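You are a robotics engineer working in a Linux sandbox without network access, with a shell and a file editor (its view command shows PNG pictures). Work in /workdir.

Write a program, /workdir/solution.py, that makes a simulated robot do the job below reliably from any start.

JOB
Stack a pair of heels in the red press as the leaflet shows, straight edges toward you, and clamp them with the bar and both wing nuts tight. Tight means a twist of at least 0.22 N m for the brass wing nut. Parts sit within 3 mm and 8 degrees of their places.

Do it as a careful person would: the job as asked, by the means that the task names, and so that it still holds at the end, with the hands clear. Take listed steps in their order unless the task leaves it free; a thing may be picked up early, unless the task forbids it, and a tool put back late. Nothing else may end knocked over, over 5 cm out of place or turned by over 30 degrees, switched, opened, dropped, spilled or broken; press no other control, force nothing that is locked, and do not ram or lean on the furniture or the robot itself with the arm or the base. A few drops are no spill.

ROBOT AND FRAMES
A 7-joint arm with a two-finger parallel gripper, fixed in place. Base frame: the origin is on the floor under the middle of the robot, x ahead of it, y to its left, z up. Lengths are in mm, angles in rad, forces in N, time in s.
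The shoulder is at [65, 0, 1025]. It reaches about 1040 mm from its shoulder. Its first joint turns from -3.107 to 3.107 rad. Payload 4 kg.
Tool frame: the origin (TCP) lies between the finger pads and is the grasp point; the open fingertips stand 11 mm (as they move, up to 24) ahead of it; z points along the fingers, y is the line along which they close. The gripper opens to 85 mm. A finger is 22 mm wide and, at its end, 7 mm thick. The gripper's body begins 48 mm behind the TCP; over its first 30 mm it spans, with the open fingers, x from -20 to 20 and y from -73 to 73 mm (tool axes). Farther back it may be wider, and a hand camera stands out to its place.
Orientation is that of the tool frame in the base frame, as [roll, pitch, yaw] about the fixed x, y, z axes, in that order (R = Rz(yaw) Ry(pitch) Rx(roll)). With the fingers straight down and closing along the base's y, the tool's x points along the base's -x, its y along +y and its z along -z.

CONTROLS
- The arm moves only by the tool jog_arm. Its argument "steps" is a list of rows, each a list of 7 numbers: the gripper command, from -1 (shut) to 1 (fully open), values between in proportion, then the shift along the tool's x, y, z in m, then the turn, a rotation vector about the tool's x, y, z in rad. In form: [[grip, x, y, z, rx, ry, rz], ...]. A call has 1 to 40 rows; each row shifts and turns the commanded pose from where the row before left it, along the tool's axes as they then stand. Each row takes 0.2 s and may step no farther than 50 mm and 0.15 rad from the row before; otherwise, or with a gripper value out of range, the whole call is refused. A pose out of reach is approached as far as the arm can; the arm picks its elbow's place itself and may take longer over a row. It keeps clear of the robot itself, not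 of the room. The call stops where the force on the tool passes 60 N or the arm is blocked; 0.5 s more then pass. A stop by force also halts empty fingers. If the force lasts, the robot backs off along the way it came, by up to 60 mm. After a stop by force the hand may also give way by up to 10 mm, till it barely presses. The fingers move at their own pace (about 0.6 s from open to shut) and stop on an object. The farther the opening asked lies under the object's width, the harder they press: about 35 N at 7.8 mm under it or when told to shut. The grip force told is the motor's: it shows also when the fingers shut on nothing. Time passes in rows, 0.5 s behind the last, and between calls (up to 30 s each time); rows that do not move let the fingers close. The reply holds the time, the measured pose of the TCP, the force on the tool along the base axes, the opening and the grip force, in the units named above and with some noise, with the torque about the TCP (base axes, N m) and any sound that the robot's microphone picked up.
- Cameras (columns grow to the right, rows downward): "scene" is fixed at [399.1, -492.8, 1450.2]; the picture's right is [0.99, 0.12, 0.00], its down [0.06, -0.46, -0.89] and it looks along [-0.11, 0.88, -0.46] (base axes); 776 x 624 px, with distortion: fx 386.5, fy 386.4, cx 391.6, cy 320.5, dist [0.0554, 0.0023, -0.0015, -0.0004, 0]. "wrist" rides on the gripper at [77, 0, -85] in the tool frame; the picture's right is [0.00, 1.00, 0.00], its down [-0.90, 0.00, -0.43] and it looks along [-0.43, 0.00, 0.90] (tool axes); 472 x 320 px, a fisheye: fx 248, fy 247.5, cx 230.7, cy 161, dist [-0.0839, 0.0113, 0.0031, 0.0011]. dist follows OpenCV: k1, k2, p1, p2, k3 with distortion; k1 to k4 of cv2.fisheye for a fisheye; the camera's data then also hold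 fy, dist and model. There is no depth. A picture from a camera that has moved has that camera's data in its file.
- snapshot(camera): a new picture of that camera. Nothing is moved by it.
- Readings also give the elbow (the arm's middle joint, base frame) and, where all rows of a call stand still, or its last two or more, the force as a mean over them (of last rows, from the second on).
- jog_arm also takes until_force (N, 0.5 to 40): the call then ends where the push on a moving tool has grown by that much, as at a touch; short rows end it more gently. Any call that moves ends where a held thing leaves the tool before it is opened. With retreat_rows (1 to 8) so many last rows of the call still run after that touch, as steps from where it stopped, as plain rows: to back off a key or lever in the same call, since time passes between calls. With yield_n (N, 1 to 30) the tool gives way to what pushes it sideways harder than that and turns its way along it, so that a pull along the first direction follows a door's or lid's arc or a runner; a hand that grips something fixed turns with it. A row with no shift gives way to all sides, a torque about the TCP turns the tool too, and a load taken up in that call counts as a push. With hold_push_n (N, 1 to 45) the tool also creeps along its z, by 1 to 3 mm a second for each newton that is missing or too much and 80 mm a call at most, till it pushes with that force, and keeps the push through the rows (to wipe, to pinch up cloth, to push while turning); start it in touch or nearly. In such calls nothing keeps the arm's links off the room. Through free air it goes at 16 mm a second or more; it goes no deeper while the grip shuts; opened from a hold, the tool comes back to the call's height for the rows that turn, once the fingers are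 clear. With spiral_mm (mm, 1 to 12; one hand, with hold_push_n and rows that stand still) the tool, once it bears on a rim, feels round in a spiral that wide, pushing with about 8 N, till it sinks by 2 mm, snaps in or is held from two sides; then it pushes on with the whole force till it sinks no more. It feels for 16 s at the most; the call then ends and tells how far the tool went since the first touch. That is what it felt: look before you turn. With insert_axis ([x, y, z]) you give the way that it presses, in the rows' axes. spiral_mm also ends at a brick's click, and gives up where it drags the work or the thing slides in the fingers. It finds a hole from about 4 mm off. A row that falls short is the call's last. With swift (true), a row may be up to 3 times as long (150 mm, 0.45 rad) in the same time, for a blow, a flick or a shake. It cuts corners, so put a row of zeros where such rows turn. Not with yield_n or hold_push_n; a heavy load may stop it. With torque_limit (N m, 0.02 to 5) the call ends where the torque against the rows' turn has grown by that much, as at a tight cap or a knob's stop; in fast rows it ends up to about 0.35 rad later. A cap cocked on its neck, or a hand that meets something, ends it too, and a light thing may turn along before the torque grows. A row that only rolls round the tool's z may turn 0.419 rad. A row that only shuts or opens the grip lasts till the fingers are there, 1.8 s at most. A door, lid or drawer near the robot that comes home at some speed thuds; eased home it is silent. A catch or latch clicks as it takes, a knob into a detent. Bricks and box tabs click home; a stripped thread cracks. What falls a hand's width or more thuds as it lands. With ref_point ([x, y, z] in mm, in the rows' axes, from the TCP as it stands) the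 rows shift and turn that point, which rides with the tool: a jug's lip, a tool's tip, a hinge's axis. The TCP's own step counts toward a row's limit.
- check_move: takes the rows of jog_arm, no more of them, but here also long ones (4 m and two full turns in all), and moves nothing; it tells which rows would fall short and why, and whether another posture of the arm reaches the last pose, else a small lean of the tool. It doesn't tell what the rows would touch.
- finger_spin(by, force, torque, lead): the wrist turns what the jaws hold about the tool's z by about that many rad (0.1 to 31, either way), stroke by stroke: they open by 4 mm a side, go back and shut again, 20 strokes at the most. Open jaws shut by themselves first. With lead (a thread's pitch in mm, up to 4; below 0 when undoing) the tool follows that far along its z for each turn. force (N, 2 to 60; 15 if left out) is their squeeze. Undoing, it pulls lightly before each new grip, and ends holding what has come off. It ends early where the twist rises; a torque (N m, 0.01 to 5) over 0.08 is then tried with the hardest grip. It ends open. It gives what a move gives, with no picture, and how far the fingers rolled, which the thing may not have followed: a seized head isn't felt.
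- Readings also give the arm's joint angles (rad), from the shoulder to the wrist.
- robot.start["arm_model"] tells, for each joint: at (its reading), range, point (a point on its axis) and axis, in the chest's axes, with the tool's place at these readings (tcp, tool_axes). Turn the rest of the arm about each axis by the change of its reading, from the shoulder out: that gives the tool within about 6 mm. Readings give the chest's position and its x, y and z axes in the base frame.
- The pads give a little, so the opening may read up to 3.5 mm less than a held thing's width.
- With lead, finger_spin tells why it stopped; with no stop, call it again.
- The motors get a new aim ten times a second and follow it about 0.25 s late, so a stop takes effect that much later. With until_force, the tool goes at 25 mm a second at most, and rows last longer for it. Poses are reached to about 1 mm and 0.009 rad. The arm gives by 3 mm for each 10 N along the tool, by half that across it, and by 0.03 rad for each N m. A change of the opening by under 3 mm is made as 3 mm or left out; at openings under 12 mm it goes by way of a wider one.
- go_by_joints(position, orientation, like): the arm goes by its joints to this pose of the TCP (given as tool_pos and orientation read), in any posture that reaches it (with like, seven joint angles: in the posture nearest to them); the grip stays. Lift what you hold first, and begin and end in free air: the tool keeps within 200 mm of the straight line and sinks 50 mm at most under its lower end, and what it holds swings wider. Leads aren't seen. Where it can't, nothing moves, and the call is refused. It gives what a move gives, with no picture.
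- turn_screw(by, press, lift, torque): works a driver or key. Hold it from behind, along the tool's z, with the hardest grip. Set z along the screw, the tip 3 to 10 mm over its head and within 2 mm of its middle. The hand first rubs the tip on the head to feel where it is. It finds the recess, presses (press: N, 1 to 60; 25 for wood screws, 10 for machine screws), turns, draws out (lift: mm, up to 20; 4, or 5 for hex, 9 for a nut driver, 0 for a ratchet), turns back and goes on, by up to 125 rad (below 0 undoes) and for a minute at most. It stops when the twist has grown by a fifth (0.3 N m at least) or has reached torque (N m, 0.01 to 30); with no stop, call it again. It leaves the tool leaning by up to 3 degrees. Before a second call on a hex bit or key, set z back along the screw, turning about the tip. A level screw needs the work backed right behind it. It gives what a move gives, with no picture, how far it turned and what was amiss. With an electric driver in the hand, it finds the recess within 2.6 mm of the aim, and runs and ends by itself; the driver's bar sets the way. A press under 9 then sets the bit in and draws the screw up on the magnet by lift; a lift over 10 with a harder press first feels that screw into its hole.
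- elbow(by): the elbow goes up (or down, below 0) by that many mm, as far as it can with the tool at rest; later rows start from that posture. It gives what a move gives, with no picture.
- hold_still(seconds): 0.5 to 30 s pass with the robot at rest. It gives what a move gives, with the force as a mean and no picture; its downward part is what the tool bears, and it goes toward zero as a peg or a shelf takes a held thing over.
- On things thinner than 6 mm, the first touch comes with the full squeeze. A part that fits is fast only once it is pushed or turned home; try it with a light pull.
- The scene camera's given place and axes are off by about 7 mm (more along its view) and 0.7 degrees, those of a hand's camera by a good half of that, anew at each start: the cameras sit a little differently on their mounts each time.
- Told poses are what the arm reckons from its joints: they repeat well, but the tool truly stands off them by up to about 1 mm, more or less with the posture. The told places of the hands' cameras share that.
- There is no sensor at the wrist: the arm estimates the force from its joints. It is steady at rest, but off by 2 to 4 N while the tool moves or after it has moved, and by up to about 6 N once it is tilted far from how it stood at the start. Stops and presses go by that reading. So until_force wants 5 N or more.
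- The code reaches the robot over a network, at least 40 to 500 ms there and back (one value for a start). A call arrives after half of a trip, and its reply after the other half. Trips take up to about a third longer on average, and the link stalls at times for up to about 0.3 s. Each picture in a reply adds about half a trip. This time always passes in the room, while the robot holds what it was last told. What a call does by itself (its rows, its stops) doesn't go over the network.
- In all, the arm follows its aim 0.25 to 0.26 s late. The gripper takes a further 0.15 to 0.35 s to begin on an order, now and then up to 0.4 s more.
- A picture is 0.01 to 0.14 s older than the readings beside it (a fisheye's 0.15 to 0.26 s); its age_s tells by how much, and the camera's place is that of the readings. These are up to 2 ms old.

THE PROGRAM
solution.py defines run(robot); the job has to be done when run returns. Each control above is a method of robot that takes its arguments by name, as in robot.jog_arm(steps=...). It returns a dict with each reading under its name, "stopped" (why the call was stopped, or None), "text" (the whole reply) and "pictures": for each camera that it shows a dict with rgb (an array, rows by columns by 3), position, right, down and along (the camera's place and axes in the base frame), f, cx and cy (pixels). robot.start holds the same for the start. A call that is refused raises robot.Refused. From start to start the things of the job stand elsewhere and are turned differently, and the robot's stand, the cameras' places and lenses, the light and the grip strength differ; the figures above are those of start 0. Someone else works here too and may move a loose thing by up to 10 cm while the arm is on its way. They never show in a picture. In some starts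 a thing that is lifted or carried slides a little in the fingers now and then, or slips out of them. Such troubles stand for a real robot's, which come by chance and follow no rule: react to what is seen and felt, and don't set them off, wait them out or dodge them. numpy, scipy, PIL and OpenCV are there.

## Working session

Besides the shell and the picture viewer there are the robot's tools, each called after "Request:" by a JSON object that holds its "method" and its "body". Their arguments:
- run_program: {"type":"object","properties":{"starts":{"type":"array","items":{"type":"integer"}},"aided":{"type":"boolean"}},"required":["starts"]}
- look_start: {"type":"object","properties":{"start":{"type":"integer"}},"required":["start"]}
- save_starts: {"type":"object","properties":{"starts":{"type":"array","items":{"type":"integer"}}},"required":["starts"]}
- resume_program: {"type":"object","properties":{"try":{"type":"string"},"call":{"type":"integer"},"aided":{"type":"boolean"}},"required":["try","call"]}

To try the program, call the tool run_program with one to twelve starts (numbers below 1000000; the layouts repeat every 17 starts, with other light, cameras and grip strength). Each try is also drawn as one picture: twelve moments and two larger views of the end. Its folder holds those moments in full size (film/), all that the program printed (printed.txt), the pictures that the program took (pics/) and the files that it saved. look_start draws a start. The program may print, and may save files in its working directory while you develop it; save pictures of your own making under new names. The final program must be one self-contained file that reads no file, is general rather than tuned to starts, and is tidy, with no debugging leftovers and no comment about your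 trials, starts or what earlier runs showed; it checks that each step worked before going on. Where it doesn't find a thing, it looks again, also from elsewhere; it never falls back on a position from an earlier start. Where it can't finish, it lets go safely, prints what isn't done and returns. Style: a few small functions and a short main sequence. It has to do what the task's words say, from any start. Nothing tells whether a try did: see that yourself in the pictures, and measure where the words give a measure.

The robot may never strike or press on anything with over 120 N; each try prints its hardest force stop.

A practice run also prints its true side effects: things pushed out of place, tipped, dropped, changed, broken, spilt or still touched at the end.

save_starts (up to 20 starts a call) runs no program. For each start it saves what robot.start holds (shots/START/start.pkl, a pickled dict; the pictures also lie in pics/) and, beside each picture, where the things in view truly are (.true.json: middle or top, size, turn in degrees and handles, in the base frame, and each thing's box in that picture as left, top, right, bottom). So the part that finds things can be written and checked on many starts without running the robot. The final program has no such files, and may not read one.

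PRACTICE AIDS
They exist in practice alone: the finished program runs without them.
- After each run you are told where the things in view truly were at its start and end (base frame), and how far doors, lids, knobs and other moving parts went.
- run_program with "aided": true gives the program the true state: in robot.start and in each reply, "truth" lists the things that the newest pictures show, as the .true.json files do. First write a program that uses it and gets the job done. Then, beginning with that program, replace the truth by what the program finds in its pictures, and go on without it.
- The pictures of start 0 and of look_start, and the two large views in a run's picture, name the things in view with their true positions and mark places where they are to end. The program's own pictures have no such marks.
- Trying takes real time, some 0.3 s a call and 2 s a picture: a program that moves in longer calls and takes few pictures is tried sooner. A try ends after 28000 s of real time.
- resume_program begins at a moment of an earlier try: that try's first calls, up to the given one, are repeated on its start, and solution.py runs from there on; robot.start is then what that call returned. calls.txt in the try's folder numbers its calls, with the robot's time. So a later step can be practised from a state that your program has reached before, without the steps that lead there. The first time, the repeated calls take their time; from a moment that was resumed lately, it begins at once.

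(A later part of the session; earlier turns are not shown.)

```bash
cd /workdir/dev && cat src/a_geom.py src/b_view.py src/c_model.py
```

```text
"""Stack a pair of heels in the red press and clamp them with the bar and the two wing nuts.

Lengths are in mm and angles in rad. A pose is a 4 x 4 matrix, in the base frame unless named
otherwise. The press frame lies on the plate, x along the pins and y away from the robot.
"""
from dataclasses import dataclass, replace
from itertools import product, takewhile

import cv2
import numpy as np
from scipy import ndimage
from scipy.optimize import least_squares
from scipy.spatial import ConvexHull
from scipy.spatial.transform import Rotation

PI = np.pi
inv = np.linalg.inv


class Trouble(Exception):
    """A step did not work out."""


# ---------------------------------------------------------------- poses

def pose(x=0.0, y=0.0, z=0.0, rx=0.0, ry=0.0, rz=0.0):
    T = np.eye(4)
    T[:3, :3] = Rotation.from_euler("xyz", [rx, ry, rz]).as_matrix()
    T[:3, 3] = x, y, z
    return T


def carry(T, points):
    return np.asarray(points, float) @ T[:3, :3].T + T[:3, 3]


def raised(T, by):
    return pose(z=by) @ T


def wrap(angle):
    return (angle + PI) % (2 * PI) - PI


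def heading(T):
    """The turn about the vertical, read from the y axis."""
    return np.arctan2(-T[0, 1], T[1, 1])


def upright(T):
    """The frame at a pose whose z points straight up and whose x keeps its direction."""
    return pose(*T[:3, 3], rz=np.arctan2(T[1, 0], T[0, 0]))


def apart(A, B):
    """The horizontal distance of two poses."""
    return np.hypot(*(A - B)[:2, 3])


def downward(yaw=0.0, lean=0.0):
    """Fingers down and closing along y, the camera toward -x; a lean above 0 lifts the camera."""
    return pose(rz=yaw) @ pose(ry=PI + lean)


# ---------------------------------------------------------------- pictures

class View:
    """A picture with its camera. `mount` corrects the told pose of the camera."""

    def __init__(self, picture, offset=0.0, mount=np.eye(4)):
        self.lens = picture
        self.rgb = ndimage.gaussian_filter(picture["rgb"].astype(np.float32), (0.5, 0.5, 0))
        self.told = np.eye(4)
        axes = np.transpose([picture["right"], picture["down"], picture["along"]])
        self.told[:3, :3] = Rotation.from_matrix(axes).as_matrix()
        self.told[:3, 3] = np.asarray(picture["position"]) - offset
        self.pose = self.told @ mount

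    def project(self, points):
        lens, k = self.lens, self.lens["dist"]
        x, y, z = np.moveaxis(carry(inv(self.pose), points), -1, 0)
        if lens["model"] == "fisheye":
            radius = np.hypot(x, y) + 1e-9
            angle = np.minimum(np.arctan2(radius, z), 1.5)
            scale = angle * np.polyval([*k[3::-1], 1], angle ** 2) / radius
        else:
            z = np.maximum(z, 1e-3)
            scale = np.polyval([k[1], k[0], 1], np.minimum((x * x + y * y) / z ** 2, 4)) / z
        return np.stack([lens["f"] * x * scale + lens["cx"], lens["fy"] * y * scale + lens["cy"]], -1)

    def sample(self, pixels):
        at = [pixels[..., 1], pixels[..., 0]]
        return np.stack([ndimage.map_coordinates(self.rgb[..., c], at, order=1, mode="nearest")
                         for c in range(3)], -1)

    def shows(self, pixels, past_fingers=False):
        """Which pixels lie in the picture and, if asked, clear of the open fingers."""
        rows, columns = self.rgb.shape[:2]
        u, v = pixels[..., 0], pixels[..., 1]
        good = (u > 2) & (u < columns - 3) & (v > 2) & (v < rows - 3)
        if self.lens["model"] == "fisheye":
            good &= np.hypot(u - self.lens["cx"], v - self.lens["cy"]) < 0.93 * self.lens["f"]
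            if past_fingers:
                good &= (v < 0.58 * rows) | ((abs(u - self.lens["cx"]) < 0.12 * columns) & (v < 0.88 * rows))
        return good

    def flatten(self, frame, half, step):
        """The picture laid onto the xy plane of a frame, the part that it covers, and the cells' places."""
        x, y = np.meshgrid(*(np.arange(-h, h + step / 2, step) for h in half))
        points = carry(frame, np.dstack([x, y, 0 * x]))
        pixels = self.project(points)
        return self.sample(pixels), self.shows(pixels, past_fingers=True), points


@dataclass
class Edges:
    """Points on a thing's edges with their outward normals, in the thing's frame.

    `step` is the change of colour on crossing outward (zero: any). `depth` is the height of the
    wall under the point, whose foot makes the outline wherever that wall faces the camera.
    `painted` marks the middle of a thin line, where the colour steps there and back.
    """
    points: np.ndarray
    normals: np.ndarray
    step: np.ndarray
    depth: np.ndarray
    painted: np.ndarray

    def __add__(self, other):
        return Edges(*(np.concatenate(pair) for pair in zip(vars(self).values(), vars(other).values())))

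    def where(self, keep):
        return Edges(*(values[keep] for values in vars(self).values()))

    def seen(self, view, T):
        """The outline's points in the thing's frame, their pixels and their normals in the picture."""
        eye = (inv(T) @ view.pose)[:3, 3]
        facing = np.sum((eye - self.points) * self.normals, 1) > 0
        points = self.points - np.outer(facing * self.depth, [0, 0, 1])
        pixels = view.project(carry(T, points))
        along = view.project(carry(T, points + 0.2 * np.cross([0, 0, 1], self.normals))) - pixels
        across = along[:, ::-1] * [-1, 1]
        return points, pixels, across / np.linalg.norm(across, axis=1, keepdims=True)


class Solid:
    """A thing of one colour made of convex pieces, seen by its silhouette and by the rim of its bore."""

    def __init__(self, pieces, bore, step):
        self.pieces, self.bore = pieces, bore
        self.points, self.step, self.painted = np.vstack(pieces), np.array([step], float), np.array([False])

    def seen(self, view, T):
        hulls = [ConvexHull(view.project(carry(T, piece))) for piece in self.pieces]
        points, normals = [], []
        for piece, hull in zip(self.pieces, hulls):
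            for (a, b), line in zip(piece[hull.simplices], hull.equations):
                count = int(np.linalg.norm(b - a) / 1.5) + 1
                points += [a + (b - a) * (i + 0.5) / count for i in range(count)]
                normals += [line[:2]] * count
        pixels = view.project(carry(T, points))
        outside = np.min([(pixels @ h.equations[:, :2].T + h.equations[:, 2]).max(1) for h in hulls], 0) > -0.1
        outline = np.array(points)[outside], pixels[outside], np.array(normals)[outside]
        eye = (inv(T) @ view.pose)[:3, 3]
        if eye[2] < np.hypot(*eye[:2]):
            return outline
        points, pixels, normals = self.bore.seen(view, T)
        return [np.vstack(pair) for pair in zip(outline, (points, pixels, -normals))]


def rim(corners, z=0.0, step=(0, 0, 0), depth=0.0, spacing=3.0, most=50, painted=False):
    """The edges of a polygon whose corners run counter-clockwise."""
    points, normals = [], []
    for a, b in zip(corners, np.roll(corners, -1, 0)):
        side = np.subtract(b, a)
        count = np.clip(round(np.hypot(*side) / spacing), 1, most)
        points += [[*(a + side * (i + 0.5) / count), z] for i in range(count)]
        normals += [np.array([side[1], -side[0], 0]) / np.hypot(*side)] * count
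    return Edges(np.array(points), np.array(normals), np.tile(step, (len(points), 1)).astype(float),
                 np.full(len(points), float(depth)), np.full(len(points), painted))


def contrast(change, step):
    """How well changes of colour match the steps that are expected."""
    return np.where(step.any(-1), np.sum(change * step, -1), np.linalg.norm(change, axis=-1) / 1.7)


def match(view, edges, T, reach):
    """Look up to `reach` pixels across each edge: the points, the pixels found and the normals."""
    points, pixels, normals = edges.seen(view, T)
    offsets = np.arange(-reach - 0.75, reach + 0.8, 0.25)
    colours = view.sample(pixels[:, None] + offsets[:, None] * normals[:, None])
    strength = contrast(colours[:, 4:] - colours[:, :-4], edges.step[:, None])
    strength, offsets = ndimage.gaussian_filter1d(strength, 1.5, axis=1), offsets[2:-2]
    strength = np.where(edges.painted[:, None], -4 * np.gradient(strength, axis=1), strength)
    peak = (strength[:, 1:-1] >= strength[:, :-2]) & (strength[:, 1:-1] > strength[:, 2:])
    merit = peak * strength[:, 1:-1] * np.exp(-0.5 * (offsets[1:-1] / reach) ** 2)
    best = merit.argmax(1) + 1
    before, top, after = (strength[np.arange(len(best)), best + i] for i in (-1, 0, 1))
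    shift = offsets[best] + 0.125 * (before - after) / np.minimum(before - 2 * top + after, -1e-6)
    good = (merit.max(1) > 1.5) & view.shows(pixels)
    return points[good], (pixels + shift[:, None] * normals)[good], normals[good]


def misfit(view, T, points, pixels, normals):
    return np.sum((view.project(carry(T, points)) - pixels) * normals, 1)


def softened(errors, usual):
    """Errors with those far beyond the usual size cut down."""
    return np.sign(errors) * usual * np.sqrt(np.log1p((errors / usual) ** 2))


def refine(view, edges, T, slack, reaches=(4, 2, 1.5)):
    """Fits a pose to a picture; `slack` is how far it may be off along and about its upright frame's axes.

    Returns the pose and the share of the edges in view that agree with it.
    """
    frame, tilt, scaled = upright(T), inv(upright(T)) @ T, np.zeros(6)

    def moved(s):
        return frame @ pose(*s * slack) @ tilt

    for reach in reaches:
        found = match(view, edges, moved(scaled), reach)
        scaled = least_squares(lambda s: np.r_[softened(misfit(view, moved(s), *found), 0.25 * reach), s],
                               scaled, xtol=1e-3, ftol=1e-3).x
    T = moved(scaled)
    in_view = view.shows(edges.seen(view, T)[1]).sum()
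    return T, np.sum(abs(misfit(view, T, *found)) < 0.7) / max(in_view, len(edges.points) / 2)



# ---------------------------------------------------------------- the things

PLATE, LIFT, BAR, HUB = 12.0, 8.0, 12.0, 8.5      # thicknesses, and the radius of a nut's hub
HEEL_X, STUD_X = 39.0, 96.0                       # where heels and studs stand on the plate
PIN_TOP, STUD_TOP = 31.0, 52.0
LAYERS = {"cream": 30.0, "orange": 28.5, "brown": 27.0, "black": 25.5}   # radii, lowest lift first
WING = np.array([(7, 2.8), (11.7, 2.8), (18.9, 11), (18.9, 18.3), (16.6, 20.8), (11.5, 20.6), (6.8, 10)])
STOCK = [*LAYERS, *LAYERS, "bar", "nut", "nut"]
TENT = [(0, 0), (96, 265), (193, 0)]              # a standing leaflet, seen from its side

# Colours against the bench top, as logarithms: brightness, red over green, green over blue.
COLOURS = {"bench": (0, 0, 0), "shade": (-0.3, 0, 0), "press": (-0.33, 0.64, 0.03),
           "cream": (0.3, 0.09, 0.22), "orange": (-0.2, 0.45, 0.54), "brown": (-0.55, 0.33, 0.17),
           "black": (-0.83, 0, -0.04), "bar": (0.28, -0.04, -0.04), "nut": (-0.15, 0.19, 0.72)}
BRIGHTER, GREENER, BLUER = np.full(3, 1 / 3), np.array([0, 1.0, 0]), np.array([-0.7, 0, 0.7])


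def box(x, y):
    return np.array([(x, -y), (x, y), (-x, y), (-x, -y)], float)


def circle(x, y, radius, count=12):
    angles = PI / 6 + np.arange(count) * 2 * PI / count
    return np.c_[x + radius * np.cos(angles), y + radius * np.sin(angles)]


def heel(radius, grown=0.0):
    """The outline of a lift: the origin between its holes, the straight edge toward -y."""
    angles, corner = np.linspace(0, PI, 25), 0.936 * radius + grown
    back = np.c_[np.cos(angles), np.sin(angles)] * (radius + grown) + [0, 2]
    return np.vstack([back, [(-corner, -27 - grown), (corner, -27 - grown)]])


def prism(outline, low, high):
    return np.array([(*corner, z) for corner in outline for z in (low, high)])


def join(edges):
    return sum(edges[1:], edges[0])


@dataclass
class Model:
    """A kind of part: the outlines that it may show from above, points on its faces, and its edges."""
    outlines: list
    body: np.ndarray
    edges: object


def flat_part(outline, thickness, hole_x, hole_radius):
    holes = [rim(circle(x, 0, hole_radius), thickness, BRIGHTER) for x in (-hole_x, hole_x)]
    sides = rim(outline, thickness, depth=thickness, spacing=4, most=14)
    body = prism([*outline, *sides.points[:, :2], *sides.points[::2, :2] * [1, 0.3]], 0, thickness)
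    return Model([outline], body, join([sides, *holes]))


def wing_nut():
    """Its frame stands under the hub, z up the bore and x along the wings."""
    wings = [prism(WING * [side, 1], -1.6, 1.6)[:, [0, 2, 1]] for side in (-1, 1)]
    solid = Solid([prism(circle(0, 0, HUB - 0.2, 16), 0, 10), *wings], rim(circle(0, 0, 4.2, 16), 10), BLUER)
    half = np.vstack([(HUB, 0), WING[1:]]) - [0, 10]
    quarter = np.array([(19, 2), (9, 3), (4, HUB)])
    upright = np.vstack([quarter, quarter[::-1] * [-1, 1], -quarter, quarter[::-1] * [1, -1]])
    return Model([np.vstack([half * [1, -1], -half[::-1]]), upright], solid.points, solid)


MODELS = {**{kind: flat_part(heel(radius), LIFT, 13, 2.4) for kind, radius in LAYERS.items()},
          "bar": flat_part(box(113, 17), BAR, STUD_X, 4.6), "nut": wing_nut()}
PLATE_EDGES = join([rim(box(124.9, 49.9), -2.2, GREENER, 7, spacing=6)]
                   + [rim(circle(x, y, 5.1, 6), 3.1, -GREENER, spacing=2) for x, y in box(111, 37)])
EMPTY_PRESS = join([PLATE_EDGES] + [rim(heel(30, 1.7) + [x, 0], 0, GREENER, painted=True) for x in (-HEEL_X, HEEL_X)])
PRESS_BODIES = ([prism(box(125, 50), -PLATE, 0)] + [prism(circle(x, y, 6, 6), 0, 4) for x, y in box(111, 37)]
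                + [prism(box(15, 2) + [side * HEEL_X, 0], 0, PIN_TOP) for side in (-1, 1)]
                + [prism(circle(side * STUD_X, 0, 4.5, 6), 0, STUD_TOP) for side in (-1, 1)])
```

```bash
cd /workdir/dev && cat src/d_hand.py src/e_press.py src/f_bench.py
```

```text
# ---------------------------------------------------------------- the arm

SHOULDER = np.array([60.0, 0, 1025])
UPPER_ARM, FOREARM, WRIST = 421.0, 314.0, 310.0
CAMERA = np.array([76.6, 0, -85])


def fingertip(gap):
    """How far the fingertips stand ahead of the TCP."""
    return np.interp(gap, [0, 21, 38, 51, 60, 70, 85], [24.2, 24.4, 22.8, 20.9, 18.9, 16.2, 11.1])


def hand_points(gap):
    """Points on the fingers, the gripper's body and the camera, in the tool frame."""
    tip, side = fingertip(gap), gap / 2
    fingers = [(tip, 11, side), (tip, 11, side + 7), (tip - 18, 11, side + 10), (tip - 40, 14, side + 26),
               (-48, 20, max(side + 31, 62)), (-78, 20, 66)]
    points = [(x * wide, y * out, z) for z, wide, out in fingers for x in np.linspace(-1, 1, 9) for y in (-1, 1)]
    return np.vstack([points, prism(circle(0, 0, 40), -78, -140), prism(circle(0, 0, 50), -160, -WRIST),
                      prism(box(22, 28), 8, -25) + CAMERA])


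def bearing(T):
    return np.arctan2(T[1, 3] - SHOULDER[1], T[0, 3] - SHOULDER[0])


def posture(T):
    """The joint angles that give a pose with the elbow straight up."""
    x, y, z = carry(T, [0, 0, -WRIST]) - SHOULDER
    bend = np.arccos(np.clip((x * x + y * y + z * z - UPPER_ARM ** 2 - FOREARM ** 2)
                             / (2 * UPPER_ARM * FOREARM), -1, 1))
    rise = np.arctan2(np.hypot(x, y), z) - np.arctan2(FOREARM * np.sin(bend), UPPER_ARM + FOREARM * np.cos(bend))
    R = (inv(pose(ry=rise + bend, rz=np.arctan2(y, x))) @ T)[:3, :3]
    return np.array([np.arctan2(y, x), rise, 0, bend, -np.arctan2(R[1, 2], R[0, 2]),
                     np.arccos(np.clip(R[2, 2], -1, 1)), -np.arctan2(-R[2, 1], R[2, 0])])


def in_reach(T, spare=0.0):
    """Whether the arm reaches a pose, with so many rad to spare in its joints."""
    joints = posture(T)
    return 0.45 + spare < joints[3] < 2.42 - spare and joints[5] < 1.95 and abs(joints[6]) < 2.7 - spare


def looking_at(point, distance, yaw, lean=0.0):
    """The tool pose that has a point in the open upper part of the hand camera's picture."""
    T = downward(yaw, lean)
    T[:3, 3] = point - carry(T, CAMERA + distance * np.array([-0.2, 0, 0.98]))
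    return T


def between(start, goal, turn, pace):
    """Evenly spaced poses up to a goal, turning about the vertical by `turn`."""
    tilts = [Rotation.from_matrix((pose(rz=-heading(T)) @ T)[:3, :3]) for T in (start, goal)]
    tilt, shift = (tilts[0].inv() * tilts[1]).as_rotvec(), (goal - start)[:3, 3]
    count = int(max(np.linalg.norm(shift) / pace, (abs(turn) + np.linalg.norm(tilt)) / 0.14)) + 1
    poses = []
    for s in np.arange(1, count + 1) / count:
        T = pose(*start[:3, 3] + s * shift, rz=heading(start) + s * turn)
        T[:3, :3] = T[:3, :3] @ (tilts[0] * Rotation.from_rotvec(s * tilt)).as_matrix()
        poses.append(T)
    return poses


class Hand:
    """The robot's tool. `aim` is the commanded pose and `pose` the measured one.

    `load` is the part that it holds, posed in the tool frame, and `taken_at` where it took it.
    """

    def __init__(self, robot):
        self.robot, self.mount, self.load, self.taken_at = robot, np.eye(4), None, None
        self.read(robot.start)
        self.opening = min(self.gap, 85.0)
        self.offset = robot.start["pictures"]["wrist"]["position"] - carry(self.pose, CAMERA)

    def read(self, reply):
        self.reply, self.gap = reply, reply["finger_gap"]
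        self.aim = self.pose = pose(*reply["tool_pos"], *reply["orientation"])

    def look(self):
        self.follow([self.aim] * 2)
        return View(self.robot.snapshot(camera="wrist")["pictures"]["wrist"], self.offset, self.mount)

    def path(self, goals, pace):
        """Poses from the aim through goals, turning the way round that the last joint allows."""
        poses = [self.aim]
        for goal in goals:
            turn = wrap(heading(goal) - heading(poses[-1]))
            leg = between(poses[-1], goal, turn, pace)
            last_joint = np.unwrap([self.reply["joint angles"][6]] + [posture(T)[6] for T in poses + leg])
            if abs(last_joint[-1]) > PI and abs(turn) > 0.3:
                leg = between(poses[-1], goal, turn - 2 * PI * np.sign(turn), pace)
            poses += leg + [goal]
        return poses[1:-1]

    def rows(self, poses):
        steps = [inv(A) @ B for A, B in zip([self.aim, *poses], poses)]
        return [np.r_[self.opening / 42.5 - 1, S[:3, 3] / 1000,
                      Rotation.from_matrix(S[:3, :3]).as_rotvec()].tolist() for S in steps]

    def follow(self, poses, **options):
        """Runs through poses; tells why the arm stopped short, if it did."""
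        for i in range(0, len(poses), 40):
            part = poses[i:i + 40]
            self.read(self.robot.jog_arm(steps=self.rows(part), **options))
            if self.load and "left the tool" in (self.reply["stopped"] or ""):
                self.load = None
                raise Trouble("the part slipped out of the fingers")
            if self.reply["stopped"]:
                return self.reply["stopped"]
            if np.linalg.norm((self.pose - part[-1])[:3, 3]) < 6:
                self.aim = part[-1]
        return None

    def complete(self, poses):
        stopped = self.follow(poses)
        if stopped or np.linalg.norm((self.pose - poses[-1])[:3, 3]) > 6:
            raise Trouble(f"the arm did not get there ({stopped or 'out of reach'})")

    def go(self, *goals):
        self.complete(self.path(goals, 40))

    def feel(self, goal, force=6, pace=2):
        """Moves gently toward a goal; true if it touched something on the way."""
        return bool(self.follow(self.path([goal], pace), until_force=force))

    def grip(self, opening):
        self.opening = float(np.clip(opening, 0, 85))
        self.follow([self.aim])

    def unwind(self, goal):
        """Goes to a pose high over the bench and brings the elbow back up."""
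        try:
            self.read(self.robot.go_by_joints(
                position=goal[:3, 3].tolist(), like=posture(goal).tolist(),
                orientation=Rotation.from_matrix(goal[:3, :3]).as_euler("xyz").tolist()))
        except self.robot.Refused:
            pass
        self.go(goal)

# ---------------------------------------------------------------- finding the press

def stencil(outline, step, margin):
    """A kernel that gives the mean inside an outline less the mean of a band around it."""
    size = int((np.hypot(*outline.T).max() + margin) / step) + 2
    inside = np.zeros((2 * size + 1,) * 2, np.uint8)
    cv2.fillPoly(inside, [np.round((outline / step + size) * 16).astype(np.int32)], 1, shift=4)
    band = (ndimage.distance_transform_edt(1 - inside) * step <= margin) & (inside == 0)
    return (inside / inside.sum() - band / band.sum()).astype(np.float32)


def spots(likeness, outlines, points, margin, turns, least):
    """Where one of some outlines fits a map of likeness: (score, pose) pairs, the best first."""
    step, likeness = np.linalg.norm(points[0, 1] - points[0, 0]), likeness.astype(np.float32)
    scores = np.max([[cv2.filter2D(likeness, -1, stencil(outline @ pose(rz=turn)[:2, :2].T, step, margin),
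                                   borderType=cv2.BORDER_CONSTANT) for turn in turns] for outline in outlines], 0)
    best, zero = scores.max(0), np.arctan2(*(points[0, 1] - points[0, 0])[1::-1])
    peaks = np.argwhere((best == ndimage.maximum_filter(best, int(30 / step))) & (best > least))
    found = [(best[i, j], pose(*points[i, j], rz=zero + turns[scores[:, i, j].argmax()])) for i, j in peaks]
    return sorted(found, key=lambda spot: -spot[0])


def red_plates(view, heights):
    """Red rectangles of the plate's size in a picture, turned to face the robot."""
    found = []
    for z in heights:
        rgb, seen, points = view.flatten(pose(400, 0, z), (600, 900), 6)
        red, green, blue = np.moveaxis(np.log(rgb + 4), -1, 0)
        likeness = np.clip((red - green - 1.5 * abs(green - blue) - 0.15) / 0.25, 0, 1) * seen
        found += spots(likeness, [box(125, 50)], points, 20, np.arange(0, PI, PI / 36), 0.35)
    found = [T for _, T in sorted(found, key=lambda spot: -spot[0])]
    return [T @ pose(rz=PI * (np.cos(heading(T) + PI / 2 - bearing(T)) < 0)) for T in found]


def see_press(view, guesses):
    """The pose of the empty press, if one of the guesses holds."""
    for guess in guesses:
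        T, _ = refine(view, PLATE_EDGES, guess, [10, 10, 15, 0, 0, 0.1], (9, 6, 3))
        both_ways = [refine(view, EMPTY_PRESS, T @ pose(rz=turn), [3, 3, 5, 0, 0, 0.03]) for turn in (0, PI)]
        press, share = max(both_ways, key=lambda found: found[1])
        if share > 0.7:
            return press
    return None


def find_press(hand):
    """Looks from above at whatever might be the press, and then all round."""
    pictures = hand.robot.start["pictures"]
    level = 750.0     # a first guess of a workbench's height
    leads = [T[:3, 3] for name in ("scene", "wrist")
             for T in red_plates(View(pictures[name]), [level])[:2]]
    leads += [SHOULDER + [520 * np.cos(a), 520 * np.sin(a), level - SHOULDER[2]] for a in (0.7, 0, -0.7, 1.4)]
    for lead in leads:
        goal = looking_at([*lead[:2], level], 400, bearing(pose(*lead)) + PI, 0.2)
        if in_reach(goal):
            hand.unwind(goal)
            view = hand.look()
            press = see_press(view, red_plates(view, level + np.arange(-80, 81, 20))[:4])
            if press is not None:
                return press
    raise Trouble("the red press was not found")


def fit_mount(sightings, press):
    """The correction of the hand camera, and the press's pose, that agree best with all pictures."""
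    doubt = np.array([4, 4, 6, 0.007, 0.007, 0.007, 30, 30, 30, 0.1])

    def errors(scaled):
        x = scaled * doubt
        for view, _ in sightings:
            view.pose = view.told @ pose(*x[:6])
        T = press @ pose(*x[6:9], rz=x[9])
        return np.concatenate([3 * scaled, *(misfit(view, T, *found) for view, found in sightings)])

    x = least_squares(errors, np.zeros(10)).x * doubt
    return pose(*x[:6]), press @ pose(*x[6:9], rz=x[9])


def calibrate(hand, press):
    """Looks at the press from all sides to learn how the hand camera sits; gives the press's pose."""
    sightings = []
    for x, distance, turn, lean in ((0, 330, 0, 0.3), (-70, 210, 0, 0.45), (70, 210, 0, 0), (40, 190, -1.2, 0),
                                    (0, 210, -2.3, 0), (0, 230, -1.2, 0.4), (0, 230, 1.2, 0.4),
                                    (0, 210, 2.3, 0), (-40, 190, 1.2, 0)):
        goal = looking_at(carry(press, [x, 0, 0]), distance, bearing(press) + PI + turn, lean)
        if in_reach(goal):
            hand.go(goal)
            view = hand.look()
            seen = see_press(view, [press])
            if seen is not None:
                found = match(view, EMPTY_PRESS, seen, 1.5)
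                sightings.append((view, [values[abs(misfit(view, seen, *found)) < 0.8] for values in found]))
                hand.mount, press = fit_mount(sightings, press)
    if len(sightings) < 4:
        raise Trouble("the press is not seen well enough")
    return press


# ---------------------------------------------------------------- what lies on the bench

@dataclass(eq=False)
class Part:
    """`share` tells how much of its outline was found in the picture."""
    kind: str
    pose: np.ndarray
    share: float = 1.0

    @property
    def corners(self):
        return carry(self.pose, MODELS[self.kind].body)

    @property
    def middle(self):
        return carry(self.pose, [0, 0, MODELS[self.kind].body[:, 2].max() / 2])

    @property
    def on_its_side(self):
        return self.kind == "nut" and self.pose[2, 2] < 0.7

    @property
    def place(self):
        """The frame that it rests on."""
        if self.kind != "nut":
            return self.pose
        frame = upright(self.pose @ pose(z=10 * self.on_its_side))
        return raised(frame, self.corners[:, 2].min() - frame[2, 3])


def likenesses(rgb, grey):
    """For each name of COLOURS, how likely each cell is to show it."""
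    red, green, blue = np.moveaxis(np.log((rgb + 4) / (grey + 4)), -1, 0)
    tones = np.dstack([(red + green + blue) / 3, red - green, green - blue])
    doubt = np.array([np.sum(((tones - colour) / [0.2, 0.12, 0.12]) ** 2, -1) for colour in COLOURS.values()])
    odds = np.exp(doubt.min(0) - doubt)
    return dict(zip(COLOURS, odds / odds.sum(0)))


def fits(view, kind, guesses, slack, **options):
    """Parts fitted to a picture from each of some guesses, the best first."""
    parts = [Part(kind, *refine(view, MODELS[kind].edges, guess, slack(guess), **options)) for guess in guesses]
    return sorted(parts, key=lambda part: -part.share)


def resting(guess):
    """How far the pose of a part that rests on the bench may be off."""
    return [4, 4, 0.2, 0, 0.1 * (guess[2, 2] < 0.7), 0.15]


def askew(guess):
    return [5, 5, 6, 0.2, 0.2, 0.15]


def lying_at(place):
    """A nut on its side lies level, has rolled onto one of its wings, or has dipped onto both."""
    return [place @ pose(z=HUB * np.cos(dip), rx=PI / 2 + dip) @ pose(z=-10, rz=roll)
            for roll, dip in ((0, 0), (-0.37, 0), (0.37, 0), (0, 0.51))]


def postures(part):
    return [Part(part.kind, T) for T in (lying_at(part.place) if part.on_its_side else [part.place])]


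def guesses_at(kind, spot):
    """The poses that a part may have whose outline shows at a spot."""
    under = spot @ pose(z=-LIFT)
    if kind == "bar":
        return [under @ pose(x) for x in range(-24, 25, 8)]
    places = [under @ pose(rz=turn) for turn in (0, 0.3, -0.3, PI)]
    return [T for place in places for T in (place, *lying_at(place))] if kind == "nut" else places


def fit_fallen(view, kind, spot):
    """The fit of a part that may lie on or lean against something."""
    ray, floor = (view.pose - spot)[:3, 3], spot[2, 3] - LIFT
    tilts = [(0, 0)] if kind == "nut" else [(0, 0), (0.45, 0), (-0.45, 0), (0, 0.45), (0, -0.45)]
    guesses = [guess for height, (rx, ry) in product((0, 12, 30, 52), tilts)
               for guess in guesses_at(kind, pose(*ray * height / ray[2]) @ spot @ pose(rx=rx, ry=ry))]
    rough = [part.pose for part in fits(view, kind, guesses, askew, reaches=(7, 3)) if part.pose[2, 3] > floor - 8]
    part = fits(view, kind, rough[:8] or [spot], askew)[0]
    return replace(part, pose=pose(*ray * max(0, floor - part.corners[:, 2].min()) / ray[2]) @ part.pose)


def distance(points, corners):
    """About how far the nearest of some points lies outside a convex body."""
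    faces = ConvexHull(corners).equations
    return (points @ faces[:, :3].T + faces[:, 3]).max(1).min()


class Bench:
    """The press and what lies or stands round it.

    `frame` is the press frame, let down to the bench. Parts of the `fallen` kinds may lie anywhere and anyhow.
    `misses` are the tool poses at which a grasp has failed.
    """
    MIDDLE, HALF, CELL = (-55, 50), (410, 275), 2.5      # the stretch of bench that is searched

    def __init__(self, press):
        self.press, self.frame = press, raised(press, -PLATE)
        self.loose, self.placed, self.fallen, self.misses = [], [], set(), []
        self.columns = self.MIDDLE[0] + np.arange(-self.HALF[0], self.HALF[0] + 1, self.CELL)
        self.paper_from, self.leaflets = np.full(len(self.columns), np.inf), []

    def local(self, T):
        return (inv(self.frame) @ T)[:3, 3]

    def bears(self, part):
        """Whether a part lies flat on the bench."""
        return self.local(part.place)[2] < 3 and part.place[2, 2] > 0.998

    def room(self, points, but=None):
        """How far some points stay from everything on the bench, up to 40."""
        unseen = prism(box(100, self.HALF[1]) + self.MIDDLE - [self.HALF[0] + 100, 0], -PLATE, 50)
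        bodies = [carry(self.press, body) for body in [*PRESS_BODIES, unseen]] + self.leaflets
        bodies += [part.corners for part in self.loose + self.placed if part is not but]
        near = [points[np.all((body.min(0) - 40 < points) & (points < body.max(0) + 40), 1)] for body in bodies]
        return min([40 if points[:, 2].min() > self.frame[2, 3] - 2.5 else 0]
                   + [distance(some, body) for some, body in zip(near, bodies) if len(some)])

    def colours(self, view):
        """A picture as maps of the bench: the likenesses, the cells beside the plate, and the cells' places."""
        rgb, seen, points = view.flatten(self.frame @ pose(*self.MIDDLE, LIFT), self.HALF, self.CELL)
        x, y, _ = np.moveaxis(carry(inv(self.frame), points), -1, 0)
        ray = view.pose[:3, 3] - points
        seen &= ray[..., 2] > 0.62 * np.linalg.norm(ray, axis=-1)
        bare = (abs(x) > 124) | (abs(y) > 49)
        maps = likenesses(rgb, np.median(rgb[seen & bare & (y < 175)], 0))
        return {name: likeness * seen for name, likeness in maps.items()}, bare, points

    def see_leaflets(self, view):
        """The leaflets stand behind the press like tents; finds their front feet."""
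        maps, _, points = self.colours(view)
        y = carry(inv(self.frame), points)[..., 1]
        white = ndimage.binary_closing((maps["bar"] > 0.6) & (y > 120) & (self.columns < 320), np.ones((5, 5)))
        paper = ndimage.binary_opening(white, np.ones((4, 12)))
        self.paper_from = np.minimum(self.paper_from, np.where(paper, y, np.inf).min(0))
        feet = self.paper_from < ndimage.minimum_filter1d(self.paper_from, 49) + 8
        runs, count = ndimage.label(ndimage.binary_dilation(feet, np.ones(25)))
        self.leaflets = []
        for foot in (feet & (runs == run + 1) for run in range(count)):
            if foot.sum() > 20:
                line = np.polyfit(self.columns[foot], self.paper_from[foot], 1)
                self.leaflets.append(carry(self.frame, [(x, np.polyval(line, x) + y, z)
                                                        for x in self.columns[foot][[0, -1]] for y, z in TENT]))

    def explains(self, view, kind, point):
        """Whether what shows at a point is a part that is in the press already, or a print on a leaflet."""
        ray = np.linspace(point, view.pose[:3, 3], 100)
        return (any(np.linalg.norm(ray - part.middle, axis=1).min() < 14 for part in self.placed if part.kind == kind)
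                or any(distance(ray, leaflet) < -12 for leaflet in self.leaflets))

    def sight(self, view):
        """The loose parts that a picture shows."""
        maps, bare, points = self.colours(view)
        for kind, model in MODELS.items():
            turns = np.arange(0, PI, PI / 45) if kind == "bar" else np.arange(0, 2 * PI, PI / 12)
            found = spots(maps[kind] * (bare | (kind in self.fallen)), model.outlines, points, 8, turns, 0.3)
            for spot in [spot for _, spot in found if not self.explains(view, kind, spot[:3, 3])][:4]:
                part = fits(view, kind, guesses_at(kind, spot), resting)[0]
                if kind in self.fallen and part.share < 0.85:
                    other = fit_fallen(view, kind, spot)
                    part = other if other.share > part.share + 0.1 else part
                if part.share > 0.6 and not self.explains(view, kind, part.middle):
                    yield part

    def refit(self, view, part):
        guesses = [posture.pose for posture in postures(part)]
        return fits(view, part.kind, guesses, resting if self.bears(part) else askew)[0]

    def add(self, part):
        """Enters a part that was seen, in the stead of what was thought to lie there."""
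        self.loose = [old for old in self.loose
                      if np.hypot(*(old.middle - part.middle)[:2]) > 22 and not old.kind == part.kind == "bar"] + [part]

    def take_stock(self, sightings):
        """Enters the surest of some sightings as the loose parts; true if all parts are accounted for."""
        self.loose = []
        for part in sorted(sightings, key=lambda part: part.share):
            self.add(part)
        wanted = {kind: STOCK.count(kind) - sum(part.kind == kind for part in self.placed) for kind in MODELS}
        self.loose = [part for kind in MODELS
                      for part in [part for part in self.loose[::-1] if part.kind == kind][:wanted[kind]]]
        return sum(part.share > 0.7 for part in self.loose) == sum(wanted.values())


# ---------------------------------------------------------------- getting about

HEIGHTS = (125, 110, 95, 80, 65, 50)      # of the TCP over the bench; the first clears all but the leaflets


def route(bench, start, goal):
    """Way points high over the bench: in from its edge and the leaflets, round with the fingers down, and across."""
    def high(T):
        return raised(T, max(0, HEIGHTS[0] - bench.local(T)[2]))

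    def inward(T):
        y = bench.local(T)[1]
        return pose(*bench.frame[:3, 1] * (np.clip(y, -110, 80) - y)) @ T

    start, end = high(start), high(goal)
    if abs(wrap(heading(start) - heading(end))) < 0.2:
        ways = [inward(start), inward(end)] if apart(start, end) > 40 else []
    else:
        x, y, z = bench.local(inward(start))
        turns = [[pose(*carry(bench.frame, [x * s, y * s, z])) @ downward(heading(T)) for T in (start, end)]
                 for s in np.linspace(1, 0, 6)]
        ways = [inward(start), *next((turn for turn in turns if all(map(in_reach, turn))), turns[-1]), inward(end)]
    return [start] + [T for T, last in zip(ways + [end], [start] + ways) if not np.allclose(T, last)]


def let_down(hand, bench, poses):
    """A row of poses, as low as the hand and its load stay clear, and with gentle slopes."""
    points = np.vstack([hand_points(hand.gap), hand.load.corners])

    def at(T, height):
        return raised(T, height - bench.local(T)[2])

    def lowest(T):
        clear = takewhile(lambda h: in_reach(at(T, h)) and bench.room(carry(at(T, h), points)) > 12, HEIGHTS)
        return min(clear, default=HEIGHTS[0])

    heights, index = np.array([lowest(T) for T in poses]), np.arange(len(poses))
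    return [at(T, np.max(heights - 30 * np.maximum(abs(index - i) - 1, 0))) for i, T in enumerate(poses)]


def travel(hand, bench, goal):
    """Goes to a pose over the top of things; a load is carried no higher than it needs to be."""
    ways = route(bench, hand.aim, goal)
    if not hand.load:
        return hand.go(*ways, *([] if np.allclose(ways[-1], goal) else [goal]))
    across = let_down(hand, bench, hand.path(ways, 25)[len(hand.path(ways[:1], 25)) - 1:])
    hand.complete(hand.path(across[:1], 40) + across + between(across[-1], goal, 0, 25))


def survey(hand, bench):
    """Looks over the bench afresh from above, and from further places while a part is missing."""
    hand.opening, sightings = 85, []
    home = looking_at(bench.frame[:3, 3], 360, heading(bench.frame) - PI / 2, 0.2)
    for i, (x, y) in enumerate([(-190, -90), (-190, 100), (170, 100), (170, -90), (0, -170), (310, -140),
                                (310, 200), (0, 120), (-280, 200), (-360, -100)]):
        goal = looking_at(carry(bench.frame, [x, y, 0]), 360, heading(bench.frame) - PI / 2, 0.2)
        travel(hand, bench, next(filter(in_reach, between(home, goal, 0, 15)[::-1]), home))
        view = hand.look()
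        if i in (1, 2):
            bench.see_leaflets(view)
        sightings += bench.sight(view)
        if bench.take_stock(sightings) and i >= 3:
            break


def withdraw(hand, bench):
    """Goes high over the press, with the elbow up."""
    home = looking_at(carry(bench.frame, [0, -40, 0]), 330, bearing(bench.frame) + PI, 0.2)
    travel(hand, bench, home)
    hand.unwind(home)
```

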